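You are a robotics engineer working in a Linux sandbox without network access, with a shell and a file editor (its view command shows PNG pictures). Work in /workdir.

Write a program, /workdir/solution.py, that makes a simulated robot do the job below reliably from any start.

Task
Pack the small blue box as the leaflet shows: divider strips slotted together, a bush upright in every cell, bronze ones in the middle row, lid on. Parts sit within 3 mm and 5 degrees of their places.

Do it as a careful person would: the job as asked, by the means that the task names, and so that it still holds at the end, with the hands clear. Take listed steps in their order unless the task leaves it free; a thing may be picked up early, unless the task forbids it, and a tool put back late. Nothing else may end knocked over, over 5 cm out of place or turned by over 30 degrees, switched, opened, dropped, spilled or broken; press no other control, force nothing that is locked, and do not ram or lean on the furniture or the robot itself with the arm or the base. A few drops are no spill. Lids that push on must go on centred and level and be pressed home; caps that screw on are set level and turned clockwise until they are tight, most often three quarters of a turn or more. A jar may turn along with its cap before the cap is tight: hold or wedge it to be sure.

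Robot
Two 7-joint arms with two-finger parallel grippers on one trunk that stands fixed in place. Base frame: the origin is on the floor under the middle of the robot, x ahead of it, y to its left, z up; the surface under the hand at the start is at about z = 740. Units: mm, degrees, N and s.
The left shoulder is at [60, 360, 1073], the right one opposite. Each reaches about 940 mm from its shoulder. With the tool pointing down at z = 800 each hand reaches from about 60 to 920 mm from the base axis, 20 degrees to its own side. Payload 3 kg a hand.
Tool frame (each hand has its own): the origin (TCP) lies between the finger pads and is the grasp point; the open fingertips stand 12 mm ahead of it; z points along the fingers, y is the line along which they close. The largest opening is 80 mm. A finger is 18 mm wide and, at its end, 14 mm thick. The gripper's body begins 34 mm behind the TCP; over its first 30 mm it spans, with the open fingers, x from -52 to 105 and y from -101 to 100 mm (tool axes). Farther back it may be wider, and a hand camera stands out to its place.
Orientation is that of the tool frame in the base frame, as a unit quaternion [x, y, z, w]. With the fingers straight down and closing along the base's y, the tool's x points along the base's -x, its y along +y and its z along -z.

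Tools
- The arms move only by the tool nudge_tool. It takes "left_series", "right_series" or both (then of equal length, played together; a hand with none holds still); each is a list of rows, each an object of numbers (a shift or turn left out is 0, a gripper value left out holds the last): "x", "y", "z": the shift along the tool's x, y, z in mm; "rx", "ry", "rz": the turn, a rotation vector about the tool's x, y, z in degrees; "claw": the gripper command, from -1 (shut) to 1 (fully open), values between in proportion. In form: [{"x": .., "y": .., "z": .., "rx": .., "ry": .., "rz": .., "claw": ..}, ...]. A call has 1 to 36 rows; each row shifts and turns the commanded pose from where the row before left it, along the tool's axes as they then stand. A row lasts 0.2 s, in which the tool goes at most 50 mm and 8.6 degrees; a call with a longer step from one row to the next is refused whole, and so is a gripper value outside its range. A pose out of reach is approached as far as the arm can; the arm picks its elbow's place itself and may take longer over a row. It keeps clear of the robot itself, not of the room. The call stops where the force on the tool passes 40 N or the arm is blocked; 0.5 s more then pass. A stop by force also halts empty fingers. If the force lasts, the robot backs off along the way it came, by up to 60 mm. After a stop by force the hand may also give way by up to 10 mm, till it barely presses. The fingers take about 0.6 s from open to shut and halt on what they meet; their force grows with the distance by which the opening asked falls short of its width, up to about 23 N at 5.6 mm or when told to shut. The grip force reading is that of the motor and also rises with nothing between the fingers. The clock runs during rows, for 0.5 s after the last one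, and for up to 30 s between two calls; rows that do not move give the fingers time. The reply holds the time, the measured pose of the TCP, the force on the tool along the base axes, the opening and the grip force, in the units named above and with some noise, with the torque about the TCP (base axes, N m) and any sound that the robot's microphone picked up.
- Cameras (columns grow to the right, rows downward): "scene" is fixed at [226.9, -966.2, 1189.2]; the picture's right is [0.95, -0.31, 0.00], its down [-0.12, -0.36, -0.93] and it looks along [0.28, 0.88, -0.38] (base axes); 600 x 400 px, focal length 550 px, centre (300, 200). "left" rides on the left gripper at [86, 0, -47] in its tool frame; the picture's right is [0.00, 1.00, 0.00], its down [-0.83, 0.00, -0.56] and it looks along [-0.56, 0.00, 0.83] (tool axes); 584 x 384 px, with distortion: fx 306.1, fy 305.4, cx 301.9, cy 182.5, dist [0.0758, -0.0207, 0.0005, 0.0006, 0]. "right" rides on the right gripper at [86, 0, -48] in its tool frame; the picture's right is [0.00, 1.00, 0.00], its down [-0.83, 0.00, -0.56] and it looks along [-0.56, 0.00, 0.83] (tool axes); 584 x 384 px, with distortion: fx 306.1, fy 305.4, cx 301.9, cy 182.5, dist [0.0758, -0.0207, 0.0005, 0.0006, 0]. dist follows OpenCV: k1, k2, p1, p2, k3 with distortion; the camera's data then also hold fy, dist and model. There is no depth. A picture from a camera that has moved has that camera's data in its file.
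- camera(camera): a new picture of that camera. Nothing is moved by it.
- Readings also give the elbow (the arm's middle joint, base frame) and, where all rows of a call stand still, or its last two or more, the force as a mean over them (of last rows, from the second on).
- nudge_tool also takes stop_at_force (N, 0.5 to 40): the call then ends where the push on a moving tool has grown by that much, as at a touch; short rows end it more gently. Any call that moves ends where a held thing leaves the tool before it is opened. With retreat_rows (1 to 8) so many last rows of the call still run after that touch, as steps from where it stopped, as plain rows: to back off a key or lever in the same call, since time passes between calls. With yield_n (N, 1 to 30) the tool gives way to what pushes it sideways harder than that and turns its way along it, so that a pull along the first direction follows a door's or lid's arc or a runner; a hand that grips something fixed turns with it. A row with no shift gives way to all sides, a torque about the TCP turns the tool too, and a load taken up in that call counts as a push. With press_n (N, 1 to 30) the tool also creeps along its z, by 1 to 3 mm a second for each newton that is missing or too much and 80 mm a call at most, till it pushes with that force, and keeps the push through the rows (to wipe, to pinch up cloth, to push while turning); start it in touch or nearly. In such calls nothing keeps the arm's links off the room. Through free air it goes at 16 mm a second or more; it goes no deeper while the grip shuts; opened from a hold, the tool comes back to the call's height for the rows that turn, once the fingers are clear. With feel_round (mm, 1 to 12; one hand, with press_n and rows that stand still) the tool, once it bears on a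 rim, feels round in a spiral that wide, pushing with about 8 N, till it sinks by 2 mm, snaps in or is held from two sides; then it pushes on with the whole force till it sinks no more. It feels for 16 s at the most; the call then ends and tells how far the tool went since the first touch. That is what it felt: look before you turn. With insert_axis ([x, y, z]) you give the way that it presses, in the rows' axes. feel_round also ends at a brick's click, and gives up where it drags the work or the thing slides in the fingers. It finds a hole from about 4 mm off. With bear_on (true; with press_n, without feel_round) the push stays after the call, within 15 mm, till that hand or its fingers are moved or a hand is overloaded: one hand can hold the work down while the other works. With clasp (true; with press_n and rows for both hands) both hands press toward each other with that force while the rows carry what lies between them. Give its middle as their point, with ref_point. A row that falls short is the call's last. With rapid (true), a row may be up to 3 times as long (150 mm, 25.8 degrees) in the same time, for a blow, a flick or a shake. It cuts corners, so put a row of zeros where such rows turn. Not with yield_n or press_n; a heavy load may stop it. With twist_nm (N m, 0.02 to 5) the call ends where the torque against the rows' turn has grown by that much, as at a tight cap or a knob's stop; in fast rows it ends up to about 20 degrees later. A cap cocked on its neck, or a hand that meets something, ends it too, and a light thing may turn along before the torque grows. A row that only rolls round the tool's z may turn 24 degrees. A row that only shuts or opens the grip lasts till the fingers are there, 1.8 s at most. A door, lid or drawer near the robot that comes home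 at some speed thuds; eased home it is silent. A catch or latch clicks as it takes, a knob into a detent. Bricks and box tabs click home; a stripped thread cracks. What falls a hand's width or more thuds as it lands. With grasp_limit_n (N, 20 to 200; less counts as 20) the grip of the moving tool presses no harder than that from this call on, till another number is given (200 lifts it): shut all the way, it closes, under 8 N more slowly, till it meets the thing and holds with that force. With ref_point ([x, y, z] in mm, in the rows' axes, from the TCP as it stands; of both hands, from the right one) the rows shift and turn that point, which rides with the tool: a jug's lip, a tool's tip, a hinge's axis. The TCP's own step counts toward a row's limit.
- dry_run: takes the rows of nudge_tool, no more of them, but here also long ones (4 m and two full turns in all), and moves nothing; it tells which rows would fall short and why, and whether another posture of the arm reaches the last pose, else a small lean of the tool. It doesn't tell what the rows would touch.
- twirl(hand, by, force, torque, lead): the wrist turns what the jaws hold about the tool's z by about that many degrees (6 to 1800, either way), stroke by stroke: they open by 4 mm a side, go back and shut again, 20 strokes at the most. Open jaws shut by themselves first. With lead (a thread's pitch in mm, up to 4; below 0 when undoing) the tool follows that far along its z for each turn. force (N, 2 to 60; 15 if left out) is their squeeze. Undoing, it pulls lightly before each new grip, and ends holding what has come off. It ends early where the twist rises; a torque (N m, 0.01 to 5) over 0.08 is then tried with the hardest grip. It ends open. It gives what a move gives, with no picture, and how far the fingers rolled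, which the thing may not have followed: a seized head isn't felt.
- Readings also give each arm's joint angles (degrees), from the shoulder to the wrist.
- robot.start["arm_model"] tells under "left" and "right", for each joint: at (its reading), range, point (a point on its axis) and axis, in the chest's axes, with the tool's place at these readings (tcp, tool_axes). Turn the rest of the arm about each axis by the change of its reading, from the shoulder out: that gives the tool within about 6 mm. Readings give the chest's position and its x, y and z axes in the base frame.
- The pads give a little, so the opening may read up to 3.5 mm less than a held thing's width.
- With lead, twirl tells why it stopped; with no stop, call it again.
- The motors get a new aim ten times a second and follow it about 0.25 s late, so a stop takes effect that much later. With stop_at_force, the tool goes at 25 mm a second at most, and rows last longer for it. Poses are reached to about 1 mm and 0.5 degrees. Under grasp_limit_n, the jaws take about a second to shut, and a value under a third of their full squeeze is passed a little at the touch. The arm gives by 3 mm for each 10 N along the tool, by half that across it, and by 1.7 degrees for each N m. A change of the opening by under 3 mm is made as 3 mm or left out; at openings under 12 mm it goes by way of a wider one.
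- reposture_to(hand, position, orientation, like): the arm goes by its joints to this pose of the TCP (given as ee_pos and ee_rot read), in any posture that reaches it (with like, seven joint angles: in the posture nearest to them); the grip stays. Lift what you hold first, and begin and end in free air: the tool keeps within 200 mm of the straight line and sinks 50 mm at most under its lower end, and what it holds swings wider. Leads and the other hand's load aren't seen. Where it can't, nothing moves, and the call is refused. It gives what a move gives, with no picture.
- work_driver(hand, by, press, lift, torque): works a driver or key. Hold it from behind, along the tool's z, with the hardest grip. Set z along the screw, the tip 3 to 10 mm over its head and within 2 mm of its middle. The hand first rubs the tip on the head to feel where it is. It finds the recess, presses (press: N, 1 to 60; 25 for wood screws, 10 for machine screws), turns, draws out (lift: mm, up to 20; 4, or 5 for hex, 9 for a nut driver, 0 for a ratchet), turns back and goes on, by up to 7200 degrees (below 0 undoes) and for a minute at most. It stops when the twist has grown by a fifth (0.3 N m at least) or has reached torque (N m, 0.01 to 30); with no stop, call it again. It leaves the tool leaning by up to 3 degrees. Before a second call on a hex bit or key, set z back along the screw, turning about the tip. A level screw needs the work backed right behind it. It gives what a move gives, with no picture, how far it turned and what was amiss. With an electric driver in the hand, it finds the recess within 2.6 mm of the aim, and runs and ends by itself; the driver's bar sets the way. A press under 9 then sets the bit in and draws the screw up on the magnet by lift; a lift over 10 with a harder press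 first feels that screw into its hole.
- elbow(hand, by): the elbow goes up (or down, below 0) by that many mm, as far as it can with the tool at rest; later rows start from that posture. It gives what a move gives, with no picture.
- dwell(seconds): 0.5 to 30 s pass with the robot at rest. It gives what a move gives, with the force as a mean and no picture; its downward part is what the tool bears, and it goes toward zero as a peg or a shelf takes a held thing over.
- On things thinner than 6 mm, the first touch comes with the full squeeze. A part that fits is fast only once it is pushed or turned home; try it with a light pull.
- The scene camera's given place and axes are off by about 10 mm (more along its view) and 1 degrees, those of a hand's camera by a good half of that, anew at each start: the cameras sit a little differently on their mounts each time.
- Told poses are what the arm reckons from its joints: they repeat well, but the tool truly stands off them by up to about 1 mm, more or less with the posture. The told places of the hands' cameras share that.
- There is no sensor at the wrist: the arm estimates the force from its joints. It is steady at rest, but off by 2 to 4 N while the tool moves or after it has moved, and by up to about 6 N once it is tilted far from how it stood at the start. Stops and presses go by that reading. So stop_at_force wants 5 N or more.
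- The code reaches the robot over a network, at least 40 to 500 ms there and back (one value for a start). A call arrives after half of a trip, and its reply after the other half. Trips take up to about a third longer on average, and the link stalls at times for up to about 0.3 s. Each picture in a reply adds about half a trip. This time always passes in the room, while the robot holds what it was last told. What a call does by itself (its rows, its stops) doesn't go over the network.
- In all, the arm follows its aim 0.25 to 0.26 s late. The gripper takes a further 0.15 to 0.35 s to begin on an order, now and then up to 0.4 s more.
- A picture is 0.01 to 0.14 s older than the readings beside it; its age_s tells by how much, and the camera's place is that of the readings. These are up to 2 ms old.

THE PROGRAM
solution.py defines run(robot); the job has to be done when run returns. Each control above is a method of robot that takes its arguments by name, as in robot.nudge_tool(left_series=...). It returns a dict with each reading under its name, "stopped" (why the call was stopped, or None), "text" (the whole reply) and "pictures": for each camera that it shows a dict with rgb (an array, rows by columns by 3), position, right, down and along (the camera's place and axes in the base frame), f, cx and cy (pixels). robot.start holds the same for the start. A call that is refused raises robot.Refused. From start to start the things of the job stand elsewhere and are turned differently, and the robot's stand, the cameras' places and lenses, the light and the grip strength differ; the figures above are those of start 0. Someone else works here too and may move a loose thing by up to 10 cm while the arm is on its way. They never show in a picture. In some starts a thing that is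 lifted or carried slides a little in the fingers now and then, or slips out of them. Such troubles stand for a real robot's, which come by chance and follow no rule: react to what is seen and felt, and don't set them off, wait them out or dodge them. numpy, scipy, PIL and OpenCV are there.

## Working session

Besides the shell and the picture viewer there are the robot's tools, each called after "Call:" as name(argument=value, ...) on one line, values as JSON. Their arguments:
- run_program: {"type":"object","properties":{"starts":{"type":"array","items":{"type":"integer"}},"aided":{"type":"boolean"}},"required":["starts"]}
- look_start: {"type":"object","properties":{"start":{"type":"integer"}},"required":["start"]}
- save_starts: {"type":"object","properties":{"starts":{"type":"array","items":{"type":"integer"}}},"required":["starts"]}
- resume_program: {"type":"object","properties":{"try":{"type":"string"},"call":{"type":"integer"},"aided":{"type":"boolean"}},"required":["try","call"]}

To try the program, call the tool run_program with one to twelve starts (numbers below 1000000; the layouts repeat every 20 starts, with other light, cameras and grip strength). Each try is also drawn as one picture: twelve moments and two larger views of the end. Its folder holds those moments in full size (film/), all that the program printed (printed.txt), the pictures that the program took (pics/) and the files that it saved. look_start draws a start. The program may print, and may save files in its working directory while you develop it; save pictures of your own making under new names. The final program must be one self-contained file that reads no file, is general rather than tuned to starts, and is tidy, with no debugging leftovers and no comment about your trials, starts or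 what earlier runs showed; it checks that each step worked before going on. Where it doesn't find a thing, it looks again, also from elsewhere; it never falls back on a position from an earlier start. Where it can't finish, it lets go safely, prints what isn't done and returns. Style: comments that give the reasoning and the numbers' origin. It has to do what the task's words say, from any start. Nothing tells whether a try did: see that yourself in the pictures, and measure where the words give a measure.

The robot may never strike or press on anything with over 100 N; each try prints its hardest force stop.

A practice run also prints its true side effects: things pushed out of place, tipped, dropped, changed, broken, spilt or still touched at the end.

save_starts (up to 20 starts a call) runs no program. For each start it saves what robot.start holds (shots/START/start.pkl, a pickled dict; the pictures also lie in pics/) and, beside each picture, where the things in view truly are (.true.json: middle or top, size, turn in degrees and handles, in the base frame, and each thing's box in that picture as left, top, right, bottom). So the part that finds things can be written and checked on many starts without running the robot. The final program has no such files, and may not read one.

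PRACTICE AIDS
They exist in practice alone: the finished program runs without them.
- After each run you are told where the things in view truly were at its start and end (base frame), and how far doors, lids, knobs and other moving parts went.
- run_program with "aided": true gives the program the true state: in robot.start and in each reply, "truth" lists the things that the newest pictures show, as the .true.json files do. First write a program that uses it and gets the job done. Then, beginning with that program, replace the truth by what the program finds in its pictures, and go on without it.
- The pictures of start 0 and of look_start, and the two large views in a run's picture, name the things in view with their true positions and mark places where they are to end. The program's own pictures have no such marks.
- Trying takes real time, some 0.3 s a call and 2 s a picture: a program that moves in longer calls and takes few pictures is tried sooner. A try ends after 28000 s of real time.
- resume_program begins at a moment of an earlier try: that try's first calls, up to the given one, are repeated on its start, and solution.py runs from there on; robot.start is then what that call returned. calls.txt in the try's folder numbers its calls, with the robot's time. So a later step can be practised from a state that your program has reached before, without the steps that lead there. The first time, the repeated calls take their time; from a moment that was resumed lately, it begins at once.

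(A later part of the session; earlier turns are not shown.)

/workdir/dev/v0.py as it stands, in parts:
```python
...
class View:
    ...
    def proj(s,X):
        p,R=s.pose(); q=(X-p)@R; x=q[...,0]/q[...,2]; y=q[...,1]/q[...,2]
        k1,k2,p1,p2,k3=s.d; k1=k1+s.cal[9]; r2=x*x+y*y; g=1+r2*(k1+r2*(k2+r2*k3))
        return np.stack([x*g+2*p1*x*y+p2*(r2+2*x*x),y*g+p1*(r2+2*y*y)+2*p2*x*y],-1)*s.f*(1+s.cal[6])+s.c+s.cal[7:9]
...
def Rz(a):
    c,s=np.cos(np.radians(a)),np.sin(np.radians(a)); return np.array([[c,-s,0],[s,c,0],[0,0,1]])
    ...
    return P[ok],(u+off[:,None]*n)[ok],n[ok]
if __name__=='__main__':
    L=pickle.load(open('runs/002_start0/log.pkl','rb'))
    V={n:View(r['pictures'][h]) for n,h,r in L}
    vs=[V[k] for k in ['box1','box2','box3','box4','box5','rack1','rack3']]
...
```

```bash
cd /workdir; cat > dev/m1.py <<'EOF'
import sys; sys.path.insert(0,'dev')
from v0 import *
L=pickle.load(open('runs/002_start0/log.pkl','rb'))
V={n:View(r['pictures'][h]) for n,h,r in L}
for v in V.values(): v.cal=np.array([4.162,2.712,-2.663,-0.158,0.244,-0.858,0.001,-0.728,0.596,-0.001])
def rect(v,o,ex,ey,xr,yr,s=8,gain=1,tick=10):
    xs=np.arange(xr[0],xr[1],1/s); ys=np.arange(yr[1],yr[0],-1/s)
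    X=np.array(o)+xs[None,:,None]*np.array(ex)+ys[:,None,None]*np.array(ey)
    u=v.proj(X).astype(np.float32)
    im=np.clip(cv2.remap(v.rgb,u[...,0],u[...,1],cv2.INTER_CUBIC)*gain,0,255).astype(np.uint8)[:,:,::-1].copy()
    for x in range(int(np.ceil(xr[0]/tick))*tick,int(xr[1]),tick):
        c=int((x-xr[0])*s); cv2.line(im,(c,0),(c,8),(0,255,255)); cv2.putText(im,str(x),(c-8,20),0,.4,(0,255,255))
    for y in range(int(np.ceil(yr[0]/tick))*tick,int(yr[1]),tick):
        c=int((yr[1]-y)*s); cv2.line(im,(0,c),(8,c),(0,255,255)); cv2.putText(im,str(y),(10,c+4),0,.4,(0,255,255))
    return im
if __name__=='__main__':
    b=np.array([540.26,17.187,742.23]); R=Rz(-89.186)
    a=rect(V['box3'],b+R@[0,64.5,0],R[:,0],[0,0,1],(-90,90),(-2,52),gain=2)
    a2=rect(V['box2'],b+R@[0,0,46.6],R[:,0],R[:,1],(-90,90),(52,72),gain=2)
    R=Rz(-67); c=np.array([440,223,742.])-[.7,.8,0]
    c1=rect(V['rack3'],c-R[:,1]*1.5,R[:,0],[0,0,1],(-90,90),(0,44))
    c2=rect(V['rack3'],np.array([412,212,742.])-[.7,.8,0]-R[:,1]*1.5,R[:,0],[0,0,1],(-90,90),(0,44),gain=1.5)
    cv2.imwrite('/tmp/a.png',np.vstack([a,a2,c1,c2]))
EOF
python3 dev/m1.py
```

```text
(no output)
```

View /tmp/a.png

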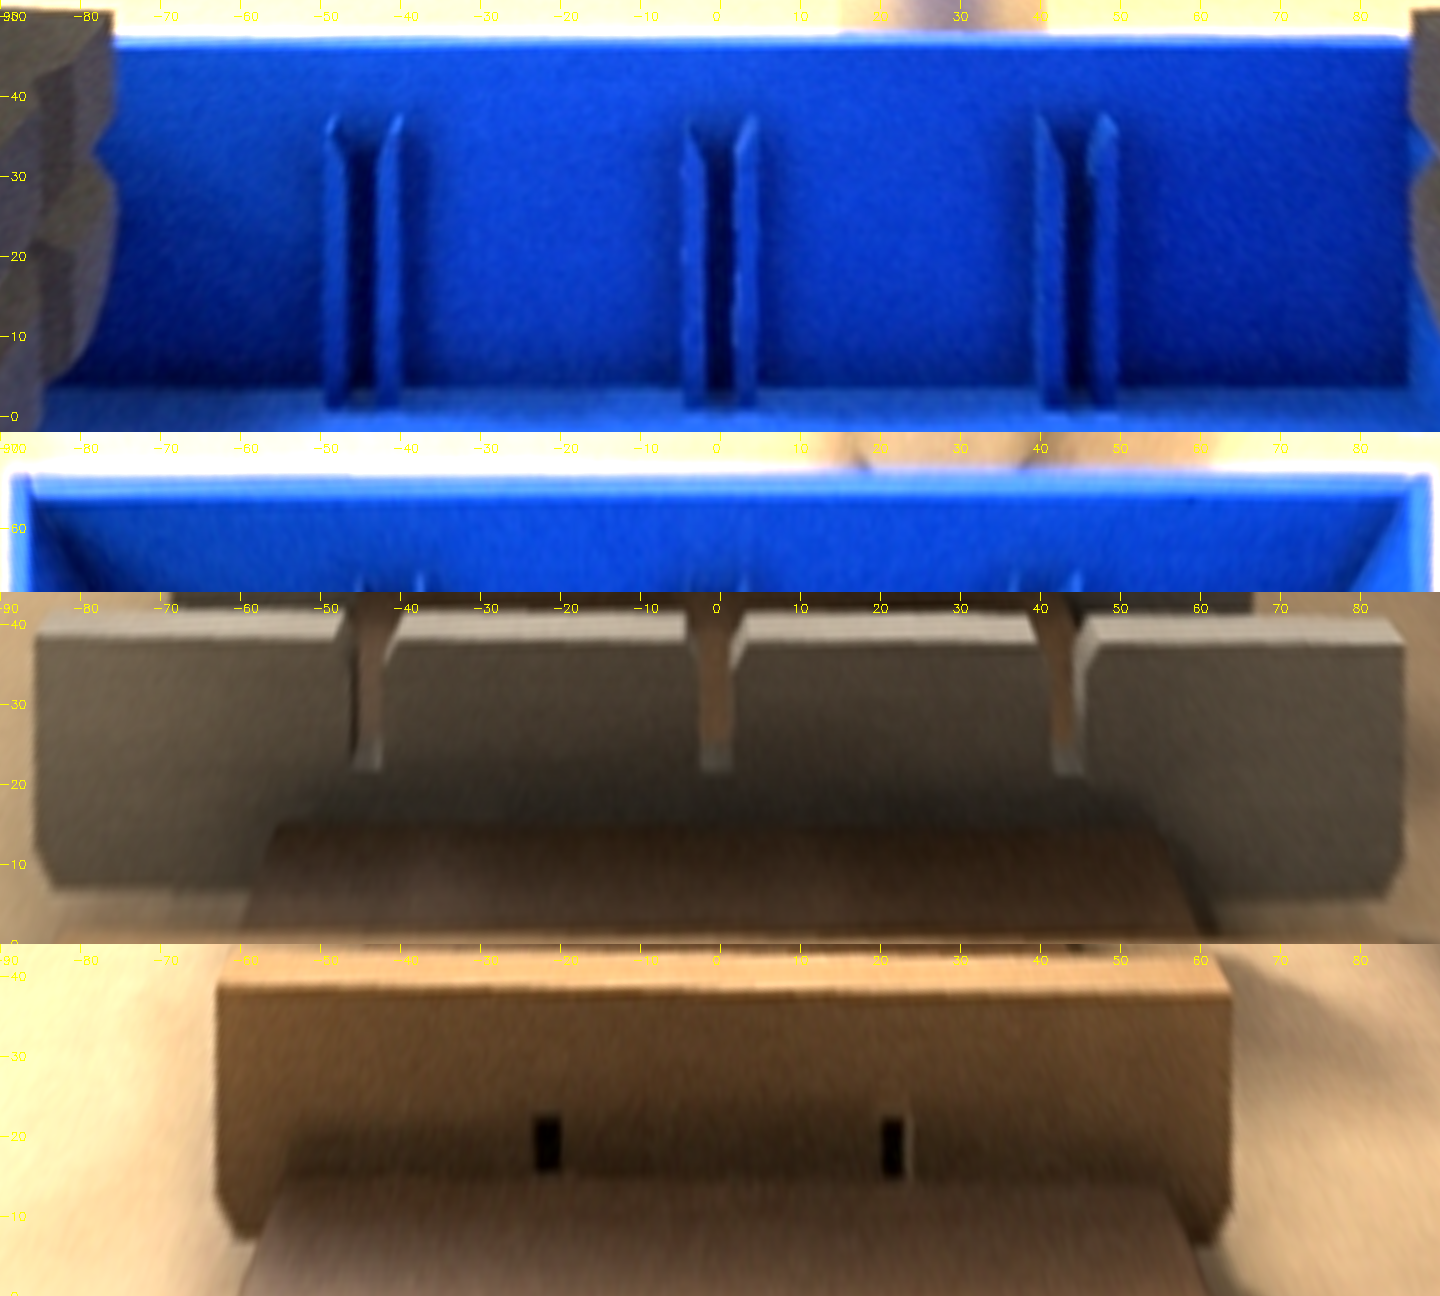

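```bash
cd /workdir; cat > dev/exlib.py <<'EOF'
import numpy as np, pickle, time, os
from scipy.spatial.transform import Rotation as Rot
DOWN=Rot.from_quat([0,1,0,0])
np.set_printoptions(precision=2,suppress=True,linewidth=150)
def Y(yaw,pitch=0,roll=0): return Rot.from_euler('z',yaw,degrees=True)*Rot.from_euler('y',pitch,degrees=True)*Rot.from_euler('x',roll,degrees=True)*DOWN
def Rz(a): return Rot.from_euler('z',a,degrees=True).as_matrix()
class X:
    def __init__(s,robot): s.robot=robot; s.r=robot.start; s.log=[]
    def pose(s,h): return np.array(s.r[h+'_ee_pos']),Rot.from_quat(s.r[h+'_ee_rot'])
    def go(s,h,p,R,w=None,v=40,still=2,**kw):
        p0,R0=s.pose(h); p=np.array(p,float)
        rv=(R0.inv()*R).as_rotvec()
        n=int(max(1,np.ceil(np.linalg.norm(p-p0)/v),np.ceil(np.degrees(np.linalg.norm(rv))/8)))
        rows=[];Rc=R0
        for i in range(n):
            d=Rc.inv().apply((p-p0)/n); r=np.degrees(rv/n)
            row=dict(x=d[0],y=d[1],z=d[2],rx=r[0],ry=r[1],rz=r[2])
            if w is not None: row['claw']=w/40-1
            rows.append({k:float(v) for k,v in row.items()}); Rc=Rc*Rot.from_rotvec(rv/n)
        rows+= [{}]*still
        r=s.robot.nudge_tool(**{h+'_series':rows},**kw); s.r=r
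        p1,R1=s.pose(h)
        print(h,'go',p,'err',p1-p,np.degrees((R.inv()*R1).as_rotvec()),r['stopped'],r['time_s'],'F',r[h+'_ft_force'],'w',r[h+'_gripper_width'],r[h+'_finger_force'])
        s.extra(r)
        return r
    def extra(s,r):
        for l in r['text'].split('\n'):
            if not l.startswith(('left_','right_','chest','time_s')) and 'joints allow' not in l: print('     >>',l)
    def rows(s,h,rows,**kw):
        r=s.robot.nudge_tool(**{h+'_series':rows},**kw); s.r=r
        print(h,rows[0],r[h+'_ee_pos'],r[h+'_ee_rot'],r['stopped'],r['time_s'],'F',r[h+'_ft_force'],'w',r[h+'_gripper_width'],r[h+'_finger_force']); s.extra(r)
    def grip(s,h,w,**kw): s.rows(h,[{'claw':w/40-1}],**kw)
    def shot(s,h,name):
        r=s.robot.camera(camera=h); s.log.append((name,h,r)); pickle.dump(s.log,open('log.pkl','wb'))
EOF
cat dev/exlib.py > solution.py; cat >> solution.py <<'EOF'
def run(robot):
    x=X(robot); go=x.go; shot=x.shot; L='left'; Rr='right'
    go(L,[541,18,900],Y(0))
    for i in range(3): x.rows(L,[{}])
    for i in range(3): go(L,[541,18,900],Y(0))
    for i in range(4): x.rows(L,[{'x':0.4}])
    for i in range(3): x.rows(L,[{'rz':0.3}])
    go(L,[440,223,850],Y(-67),w=14); shot(L,'s0')
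    go(L,[440,223,772],Y(-67),v=15); shot(L,'s1')
    x.grip(L,0); shot(L,'s2')
    go(L,[440,223,850],Y(-67),v=15); shot(L,'s3'); shot('scene','s3s')
    c=np.array([541,18,0])+Rz(-89)@[0,22,0]
    go(L,c+[0,0,830],Y(-89)); go(L,c+[0,0,820],Y(-89)); shot(L,'s4')
    go(L,c+[0,0,767],Y(-89),v=5,stop_at_force=8); shot(L,'s5')
    x.grip(L,14); go(L,c+[0,0,850],Y(-89),v=15); shot(L,'s6')
    go(L,[500,300,950],Y(-89))
    go(Rr,[526,-200-14,840],Y(0),w=14); shot(Rr,'b0')
    go(Rr,[526,-200-14,785],Y(0),v=10,stop_at_force=8); shot(Rr,'b1')
    x.grip(Rr,0); shot(Rr,'b2')
    go(Rr,[526,-200-14,850],Y(0),v=15); shot(Rr,'b3')
    go(L,[526,-20,880],Y(-90,-20)); shot(L,'b3l'); shot('scene','b3s'); go(L,[500,300,950],Y(-89))
    go(Rr,[526,-200-14,850],Y(80)); shot(Rr,'b4'); go(Rr,[526,-200-14,850],Y(0));
    go(Rr,[526,-200-14,780],Y(0),v=5,stop_at_force=8); shot(Rr,'b5')
    x.grip(Rr,14); go(Rr,[526,-200-14,850],Y(0),v=15); shot(Rr,'b6')
    go(Rr,[500,-400,950],Y(0))
    c=np.array([541,18,0])+Rz(-89)@[22,-66,0]
    go(L,c+[0,0,850],Y(-89),w=20); go(L,c+[0,0,787],Y(-89),v=10,stop_at_force=8); x.grip(L,0)
    go(L,c+[0,0,797],Y(-89),v=5); shot('scene','k0'); shot(L,'k1')
    go(L,c+[-70,-20,797],Y(-89),v=10); go(L,c+[-70,-20,785],Y(-89),v=5,stop_at_force=8); x.grip(L,20); go(L,c+[-70,-20,900],Y(-89)); shot(L,'k2')
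    print(robot.dry_run(left_series=[{'x':-600}])['text'])
EOF
```

```text
(no output)
```

Call:
run_program(starts=[0], aided=true)

```text
start 0: the program ran to its end; ended at 103 s after 65 calls; force stops 0; side effects: none; picture: runs/003_start0/film.png
truly, at the start (base frame, mm): small transit box middle [541.0, 18.0, 763.0], turned -89.0 degrees; long divider strip middle [440.0, 223.0, 762.0], turned -67.0 degrees; long divider strip middle [467.0, 235.0, 762.0], turned -67.0 degrees; short divider strip middle [357.0, 189.0, 762.0], turned -67.0 degrees; short divider strip middle [384.0, 200.0, 762.0], turned -67.0 degrees; short divider strip middle [412.0, 212.0, 762.0], turned -67.0 degrees; steel bush middle [526.0, -200.0, 760.0], turned -59.0 degrees; steel bush middle [417.0, -381.0, 760.0], turned 4.0 degrees; steel bush middle [413.0, -194.0, 760.0], turned -78.0 degrees; steel bush middle [366.0, -302.0, 760.0], turned 67.0 degrees; bronze bush middle [648.0, -426.0, 760.0], turned -71.0 degrees; bronze bush middle [646.0, -488.0, 760.0], turned 110.0 degrees; bronze bush middle [504.0, -449.0, 760.0], turned 62.0 degrees; bronze bush middle [612.0, -186.0, 760.0], turned -92.0 degrees; steel bush middle [687.0, -236.0, 760.0], turned 94.0 degrees; steel bush middle [684.0, -170.0, 760.0], turned 7.0 degrees
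truly, at the end (base frame, mm): small transit box middle [471.0, -3.0, 763.0], turned -89.0 degrees; long divider strip middle [493.0, -3.0, 760.0], turned -89.0 degrees; long divider strip middle [467.0, 235.0, 762.0], turned -67.0 degrees; short divider strip middle [357.0, 189.0, 762.0], turned -67.0 degrees; short divider strip middle [384.0, 200.0, 762.0], turned -67.0 degrees; short divider strip middle [412.0, 212.0, 762.0], turned -67.0 degrees; steel bush middle [526.0, -199.0, 760.0], turned -56.0 degrees; steel bush middle [417.0, -381.0, 760.0], turned 4.0 degrees; steel bush middle [413.0, -194.0, 760.0], turned -78.0 degrees; steel bush middle [366.0, -302.0, 760.0], turned 67.0 degrees; bronze bush middle [648.0, -426.0, 760.0], turned -71.0 degrees; bronze bush middle [646.0, -488.0, 760.0], turned 110.0 degrees; bronze bush middle [504.0, -449.0, 760.0], turned 62.0 degrees; bronze bush middle [612.0, -186.0, 760.0], turned -92.0 degrees; steel bush middle [687.0, -236.0, 760.0], turned 94.0 degrees; steel bush middle [684.0, -170.0, 760.0], turned 7.0 degrees
9 0.1
left go [500. 300. 950.] err [ 0.1 -0.2  1.1] [-0.    0.16  0.19] None 63.7 F [-0.9, -1.2, 2.0] w 13.9 0.1
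right go [ 526. -214.  850.] err [0.1 0.3 0. ] [ 0.37 -0.44  0.14] None 67.2 F [1.5, 1.1, -1.2] w 5.9 22.6
right go [ 526. -214.  850.] err [0.1 0.1 0.3] [ 0.46  0.23 -0.57] None 71.0 F [0.6, -0.1, -1.4] w 5.9 23.3
right go [ 526. -214.  780.] err [-0.2  0.4  4.9] [-0.34  0.11  0.23] stopped in row 16 (right hand): the force on the tool changed by as much as was asked; the commanded pose now lies on the row's line, as far along as the tool got 74.9 F [0.9, -1.1, -0.2] w 5.9 23.3
     >> stopped in row 16 (right hand): the force on the tool changed by as much as was asked; the commanded pose now lies on the row's line, as far along as the tool got
right {'claw': -0.65} [525.8, -213.6, 784.9] [0.003, 1.0, 0.003, -0.001] None 77.4 F [1.1, -1.1, -0.4] w 13.9 0.1
right go [ 526. -214.  850.] err [-0.3 -0.4  0.2] [-0.11 -0.11 -0.11] None 79.7 F [1.5, 0.4, 0.2] w 13.9 0.0
right go [ 500. -400.  950.] err [-0.4  0.4  0.5] [-0.11  0.    0.  ] None 82.8 F [0.9, 0.8, -1.2] w 13.9 0.1
left go [475.39  -5.15 850.  ] err [-0.09 -0.15  0.  ] [-0.    0.16  0.19] None 85.9 F [-1.3, -0.8, 1.7] w 19.8 0.1
left go [475.39  -5.15 787.  ] err [0.11 0.05 0.6 ] [ 0.16 -0.32 -0.3 ] None 89.7 F [-0.2, -1.7, 1.4] w 19.8 0.1
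left {'claw': -1.0} [475.5, -5.2, 787.7] [0.699, 0.715, -0.003, 0.001] None 91.1 F [-0.1, -1.8, 1.5] w 2.8 22.7
left go [475.39  -5.15 797.  ] err [-0.19  0.25 -0.5 ] [-0.24 -0.08  0.19] None 92.8 F [-0.2, -0.6, -1.1] w 2.8 23.0
left go [405.39 -25.15 797.  ] err [ 0.11 -0.45  0.5 ] [0.32 0.   0.11] None 96.7 F [0.0, -0.2, -1.1] w 2.8 22.8
left go [405.39 -25.15 785.  ] err [ 0.11 -0.15  2.7 ] [-0.4  -0.08 -0.3 ] stopped in row 5 (left hand): the force on the tool changed by as much as was asked; the commanded pose now lies on the row's line, as far along as the tool got 98.5 F [-1.1, 0.1, 2.3] w 2.8 23.3
     >> stopped in row 5 (left hand): the force on the tool changed by as much as was asked; the commanded pose now lies on the row's line, as far along as the tool got
left {'claw': -0.5} [405.5, -25.3, 787.7] [0.699, 0.715, 0.002, 0.003] None 99.9 F [-1.0, 0.0, 2.3] w 19.8 0.0
left go [405.39 -25.15 900.  ] err [-0.19 -0.15  0.  ] [-0.16 -0.16  0.19] None 101.8 F [-0.8, 0.2, 0.2] w 19.8 0.1
left hand would fall short: row 1 (row 1: the arm would meet the other arm; short by 405.0 mm and 0.0 degrees; no clear posture reaches the last pose from here)
```

```bash
cd /workdir; head -36 runs/003_start0/printed.txt | cut -c1-220; cat > dev/mont.py <<'EOF'
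import pickle,cv2,numpy as np,sys
def mont(ims,cols=3,s=1,out='/tmp/a.png'):
    ims=[cv2.resize(a,(int(584*s),int(384*s)),interpolation=cv2.INTER_CUBIC) for a in ims]
    while len(ims)%cols: ims.append(ims[0]*0)
    cv2.imwrite(out,np.vstack([np.hstack(ims[i:i+cols]) for i in range(0,len(ims),cols)]))
if __name__=='__main__':
    L=pickle.load(open(sys.argv[1]+'/log.pkl','rb'))
    D={n:r['pictures'][h]['rgb'][:,:,::-1].copy() for n,h,r in L}
    for k in D: cv2.putText(D[k],k,(5,15),0,.5,(0,255,255))
    mont([D[k] for k in sys.argv[2:]])
EOF
python3 dev/mont.py runs/003_start0 s0 s1 s2 s3 s4 s6 b0 b1 b3 b3l b4 k1
```

```text
left go [541.  18. 900.] err [ 0.1 -0.9  0.4] [0. 0. 0.] None 2.1 F [-0.4, -1.5, 1.6] w 80.0 0.1
left {} [541.2, 17.2, 900.4] [0.0, 1.0, 0.0, 0.0] None 3.1 F [-0.4, -1.4, 1.6] w 80.0 0.1
left {} [541.2, 17.2, 900.4] [0.0, 1.0, 0.0, 0.0] None 4.2 F [-0.2, -1.6, 1.4] w 80.0 0.1
left {} [541.2, 17.2, 900.4] [0.0, 1.0, 0.0, 0.0] None 5.2 F [-0.1, -1.5, 1.6] w 80.0 0.1
left go [541.  18. 900.] err [ 0.4  0.1 -0.6] [0. 0. 0.] None 6.7 F [-0.2, -1.0, 1.3] w 80.0 0.1
left go [541.  18. 900.] err [-0.4  0.5  0.6] [0. 0. 0.] None 8.2 F [-0.1, -1.0, 1.6] w 80.0 0.0
left go [541.  18. 900.] err [ 0.2 -0.7 -0.8] [0. 0. 0.] None 9.6 F [-0.5, -0.2, 1.2] w 80.0 0.1
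left {'x': 0.4} [541.2, 17.3, 899.2] [0.0, 1.0, 0.0, 0.0] None 10.7 F [-0.4, -0.3, 1.2] w 80.0 0.0
left {'x': 0.4} [540.3, 17.4, 899.2] [0.0, 1.0, 0.0, 0.0] None 11.7 F [-0.6, 0.1, 1.2] w 80.0 0.1
left {'x': 0.4} [540.4, 17.4, 899.2] [0.0, 1.0, 0.0, 0.0] None 12.8 F [-0.5, 0.0, 1.1] w 80.0 0.1
left {'x': 0.4} [539.4, 17.9, 899.5] [0.0, 1.0, 0.0, 0.0] None 13.8 F [-0.3, -0.3, 0.9] w 80.0 0.1
left {'rz': 0.3} [539.4, 17.9, 899.6] [0.004, 1.0, 0.0, 0.0] None 14.9 F [-0.8, -0.4, 0.7] w 80.0 0.1
left {'rz': 0.3} [539.4, 17.9, 899.6] [0.004, 1.0, 0.0, 0.0] None 15.9 F [-0.7, -0.3, 0.7] w 80.0 0.0
left {'rz': 0.3} [539.4, 17.9, 899.5] [0.009, 1.0, 0.0, 0.0] None 17.0 F [-0.9, -0.2, 0.6] w 80.0 0.1
left go [440. 223. 850.] err [ 0.1 -0.6  0.1] [-0.03 -0.25 -0.1 ] None 20.0 F [0.0, -0.9, 1.6] w 13.9 0.1
left go [440. 223. 772.] err [-1.   0.2  0.2] [ 0.1  -0.06 -0.1 ] None 23.0 F [-1.6, 0.0, 2.1] w 13.9 0.1
left {'claw': -1.0} [439.0, 223.2, 772.5] [0.551, 0.834, -0.001, 0.0] None 25.0 F [-1.6, 0.1, 2.7] w 2.8 23.1
left go [440. 223. 850.] err [ 0.5 -0.2 -0.8] [ 0.1  -0.06 -0.1 ] None 28.0 F [0.3, 0.3, 0.4] w 2.8 22.9
left go [563.    18.38 830.  ] err [-0.8  -0.38 -1.1 ] [0.08 0.41 0.19] None 31.5 F [0.3, 0.0, 2.3] w 2.8 23.0
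left go [563.    18.38 820.  ] err [-0.6  -0.28  0.5 ] [ 0.24 -0.08  0.19] None 33.0 F [-0.5, -0.2, 3.3] w 2.8 23.2
left go [563.    18.38 767.  ] err [ 1.8  -0.38  3.5 ] [-0.16 -0.16 -0.3 ] stopped in row 12 (left hand): the force on the tool changed by as much as was asked; the commanded pose now lies on the row's line, as far along
     >> stopped in row 12 (left hand): the force on the tool changed by as much as was asked; the commanded pose now lies on the row's line, as far along as the tool got
left {'claw': -0.65} [564.7, 18.0, 770.5] [0.699, 0.715, 0.0, 0.002] None 38.8 F [0.0, 0.7, 1.8] w 13.9 0.0
left go [563.    18.38 850.  ] err [-0.5   0.32  0.  ] [-0.16 -0.16 -0.3 ] None 41.2 F [0.1, -1.2, 1.8] w 13.9 0.1
left go [500. 300. 950.] err [2.  0.1 0.4] [0.16 0.   0.11] None 44.6 F [-0.2, -0.4, 0.3] w 13.9 0.1
right go [ 526. -214.  840.] err [ 0.  -0.3 -0.5] [-0.11  0.    0.11] None 47.3 F [0.4, -0.2, 0.6] w 13.9 0.0
right go [ 526. -214.  785.] err [ 0.  -0.3  0. ] [-0.11  0.    0.11] None 51.2 F [0.8, -1.3, 0.1] w 13.9 0.1
right {'claw': -1.0} [526.0, -214.4, 785.1] [0.001, 1.0, 0.001, -0.001] None 53.2 F [0.5, -1.8, 0.4] w 6.2 22.9
right go [ 526. -214.  850.] err [-0.3  0.1  0. ] [0.46 0.   0.  ] None 56.0 F [1.9, 0.5, -1.9] w 6.2 22.9
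left go [526. -20. 880.] err [-0.9 -0.3 -0.3] [0.09 0.05 0.07] None 59.6 F [0.5, -1.0, 2.0] w 13.9 0.1
left go [500. 300. 950.] err [ 0.1 -0.2  1.1] [-0.    0.16  0.19] None 63.7 F [-0.9, -1.2, 2.0] w 13.9 0.1
right go [ 526. -214.  850.] err [0.1 0.3 0. ] [ 0.37 -0.44  0.14] None 67.2 F [1.5, 1.1, -1.2] w 5.9 22.6
right go [ 526. -214.  850.] err [0.1 0.1 0.3] [ 0.46  0.23 -0.57] None 71.0 F [0.6, -0.1, -1.4] w 5.9 23.3
right go [ 526. -214.  780.] err [-0.2  0.4  4.9] [-0.34  0.11  0.23] stopped in row 16 (right hand): the force on the tool changed by as much as was asked; the commanded pose now lies on the row's line, as far along as 
     >> stopped in row 16 (right hand): the force on the tool changed by as much as was asked; the commanded pose now lies on the row's line, as far along as the tool got
right {'claw': -0.65} [525.8, -213.6, 784.9] [0.003, 1.0, 0.003, -0.001] None 77.4 F [1.1, -1.1, -0.4] w 13.9 0.1
```

View /tmp/a.png

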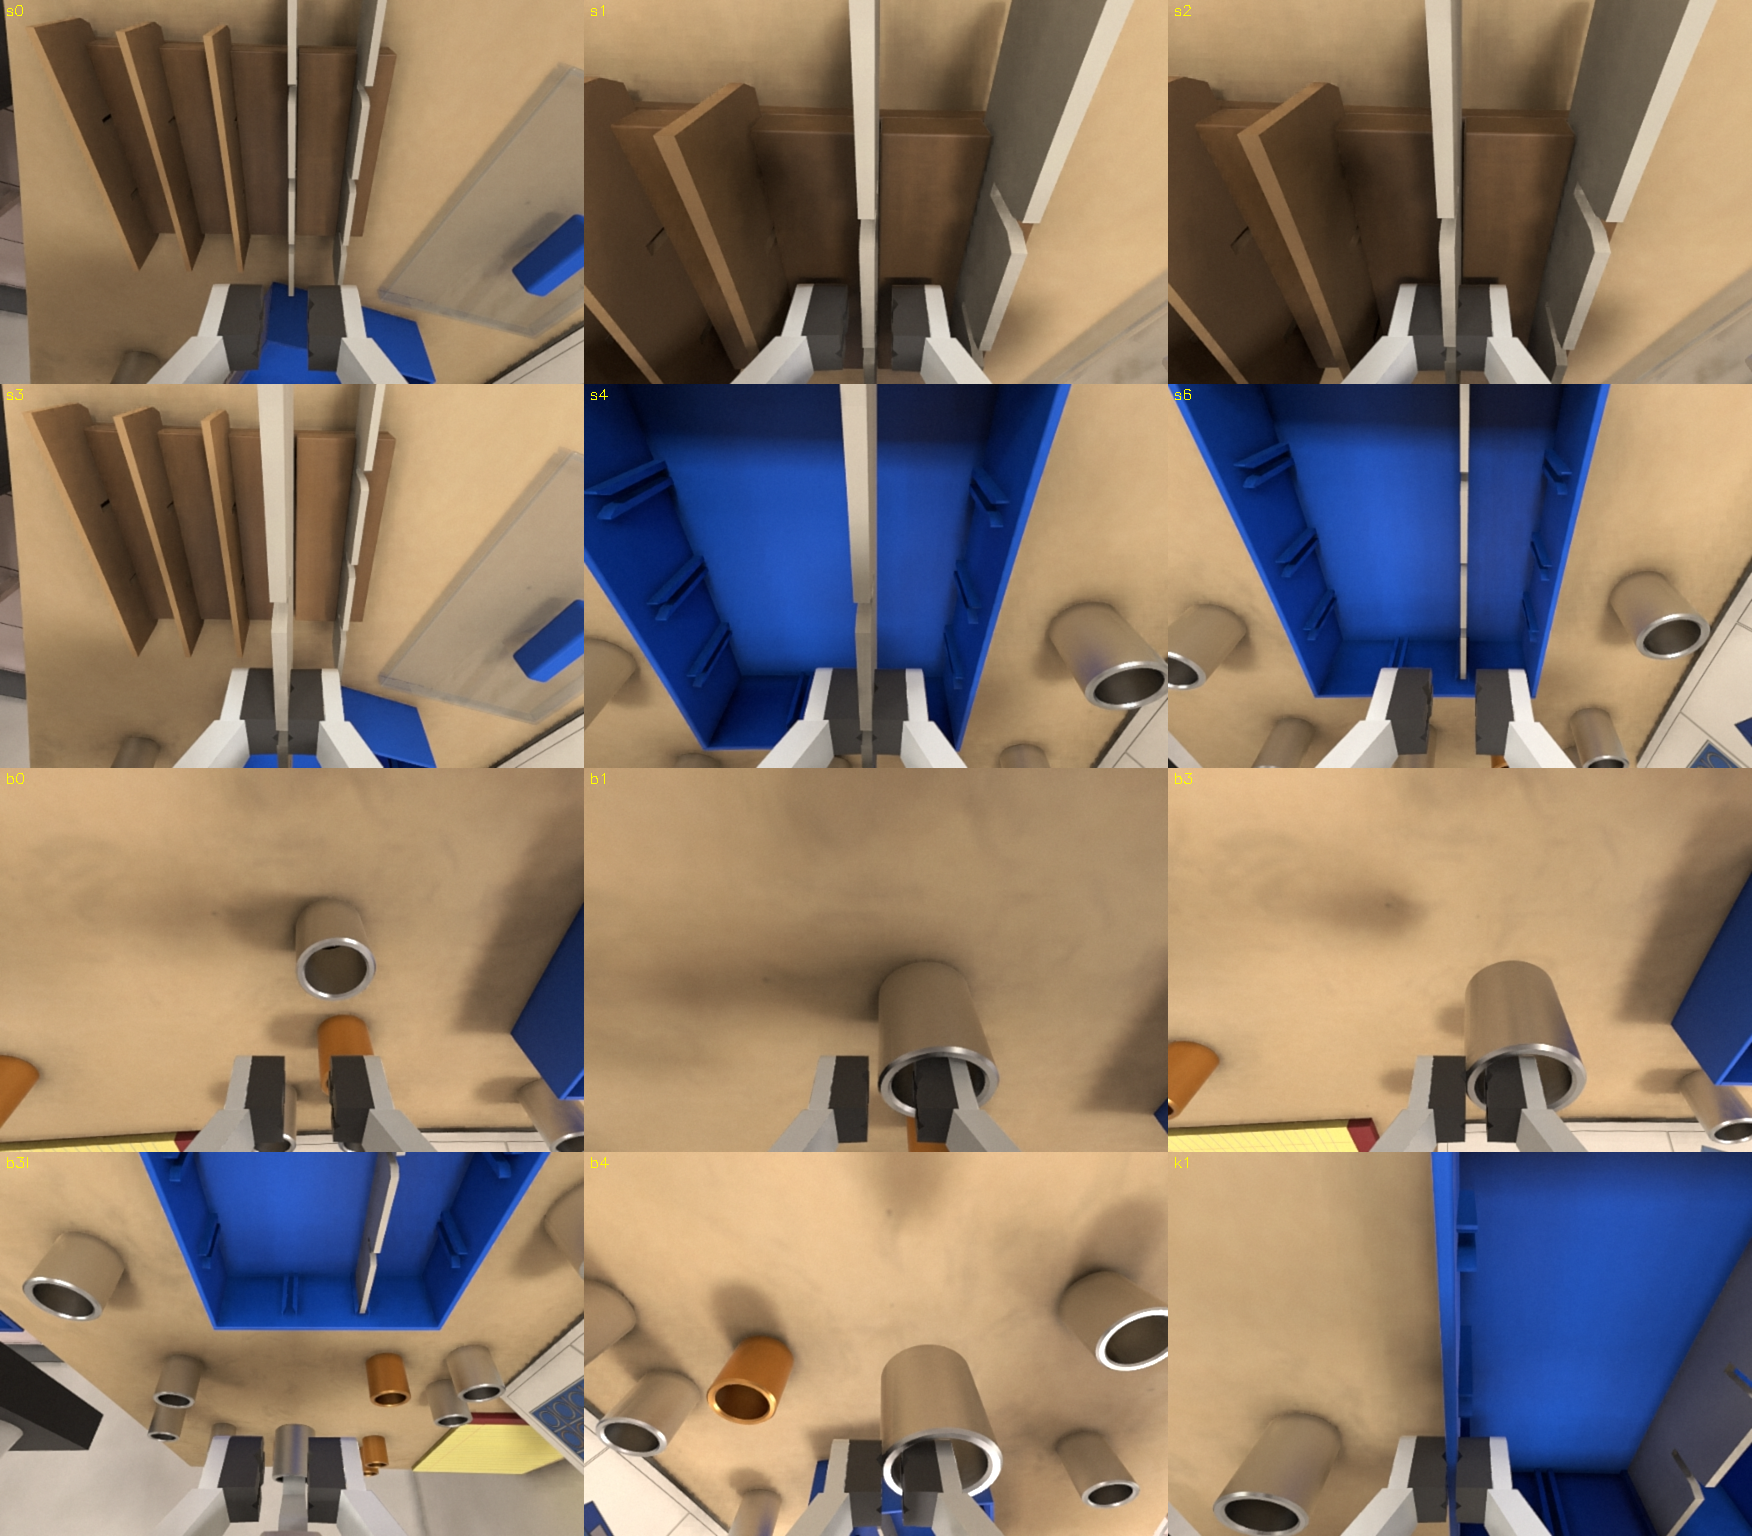

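```bash
cd /workdir; cat dev/exlib.py > solution.py; cat >> solution.py <<'EOF'
SH={'left':np.array([60,360,1073.]),'right':np.array([60,-360,1073.])}
def reach(h,p,R):
    z=R.as_matrix()[:,2]; f=np.array(p)-207*z; d=SH[h]-f; a=d@z; r=np.linalg.norm(d-a*z)
    return np.hypot(r-88,a)
def run(robot):
    x=X(robot); go=x.go; shot=x.shot; L='left'; Rr='right'
    T=robot.start['truth']; T=T['things'] if isinstance(T,dict) else T
    b=[t for t in T if 'box' in t['name']][0]; c=np.array(b['centre']); c[2]=770
    go(L,[430,330,1030],Y(0,25)); shot(L,'sL0')
    go(L,[700,330,1030],Y(0,15)); shot(L,'sL1')
    go(Rr,[430,-400,1030],Y(0,25)); shot(Rr,'sR0')
    go(Rr,[700,-400,1030],Y(0,15)); shot(Rr,'sR1')
    go(L,[700,90,1030],Y(0,15)); shot(L,'sL2')
    go(L,[430,90,1030],Y(0,25)); shot(L,'sL3')
    go(L,[430,400,1030],Y(0))
    go(Rr,[700,-130,1030],Y(0,15)); shot(Rr,'sR2')
    go(Rr,[430,-130,1030],Y(0,25)); shot(Rr,'sR3')
    for h,sg in((Rr,1),(L,-1)):
        for i,(yaw,pitch,d) in enumerate([(-50,0,190),(0,-12,210),(45,20,220),(120,0,190)]):
            R=Y(sg*yaw,pitch); M=R.as_matrix()
            p=c-M@(np.array([86,0,-47])+d*np.array([-.48,0,.877]))
            print(h,reach(h,p,R))
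            if reach(h,p,R)<712:
                go(h,p,R); shot(h,'c%s%d'%(h[0].upper(),i))
        if h==Rr: go(h,[430,-400,1030],Y(0))
    s=[t for t in T if 'strip' in t['name']]; c=np.mean([t['centre'] for t in s],0); yaw=s[0]['yaw']
    c[2]=880; go(L,c,Y(yaw),w=14); shot(L,'rack')
    v=[r for n,h,r in x.log if n=='sL1'][0]['pictures'][L]; im=v['rgb'].astype(float)
    import cv2
    n,lab,st,cen=cv2.connectedComponentsWithStats(((im[...,2]-im[...,0])>50).astype(np.uint8))
    for k in range(1,n):
        d=v['along']+v['right']*(cen[k,0]-v['cx'])/v['f']+v['down']*(cen[k,1]-v['cy'])/v['f']; q=v['position']+d*(760-v['position'][2])/d[2]
        if 300<st[k,4]<2000 and q[1]>130:
            print('lid',q,st[k])
            for i,(yaw,z) in enumerate([(0,900),(-90,840)]):
                p=[q[0],q[1],z]
                if reach(L,p,Y(yaw))<712: go(L,p,Y(yaw),w=30); shot(L,'lid%d'%i)
            break
EOF
```

```text
(no output)
```

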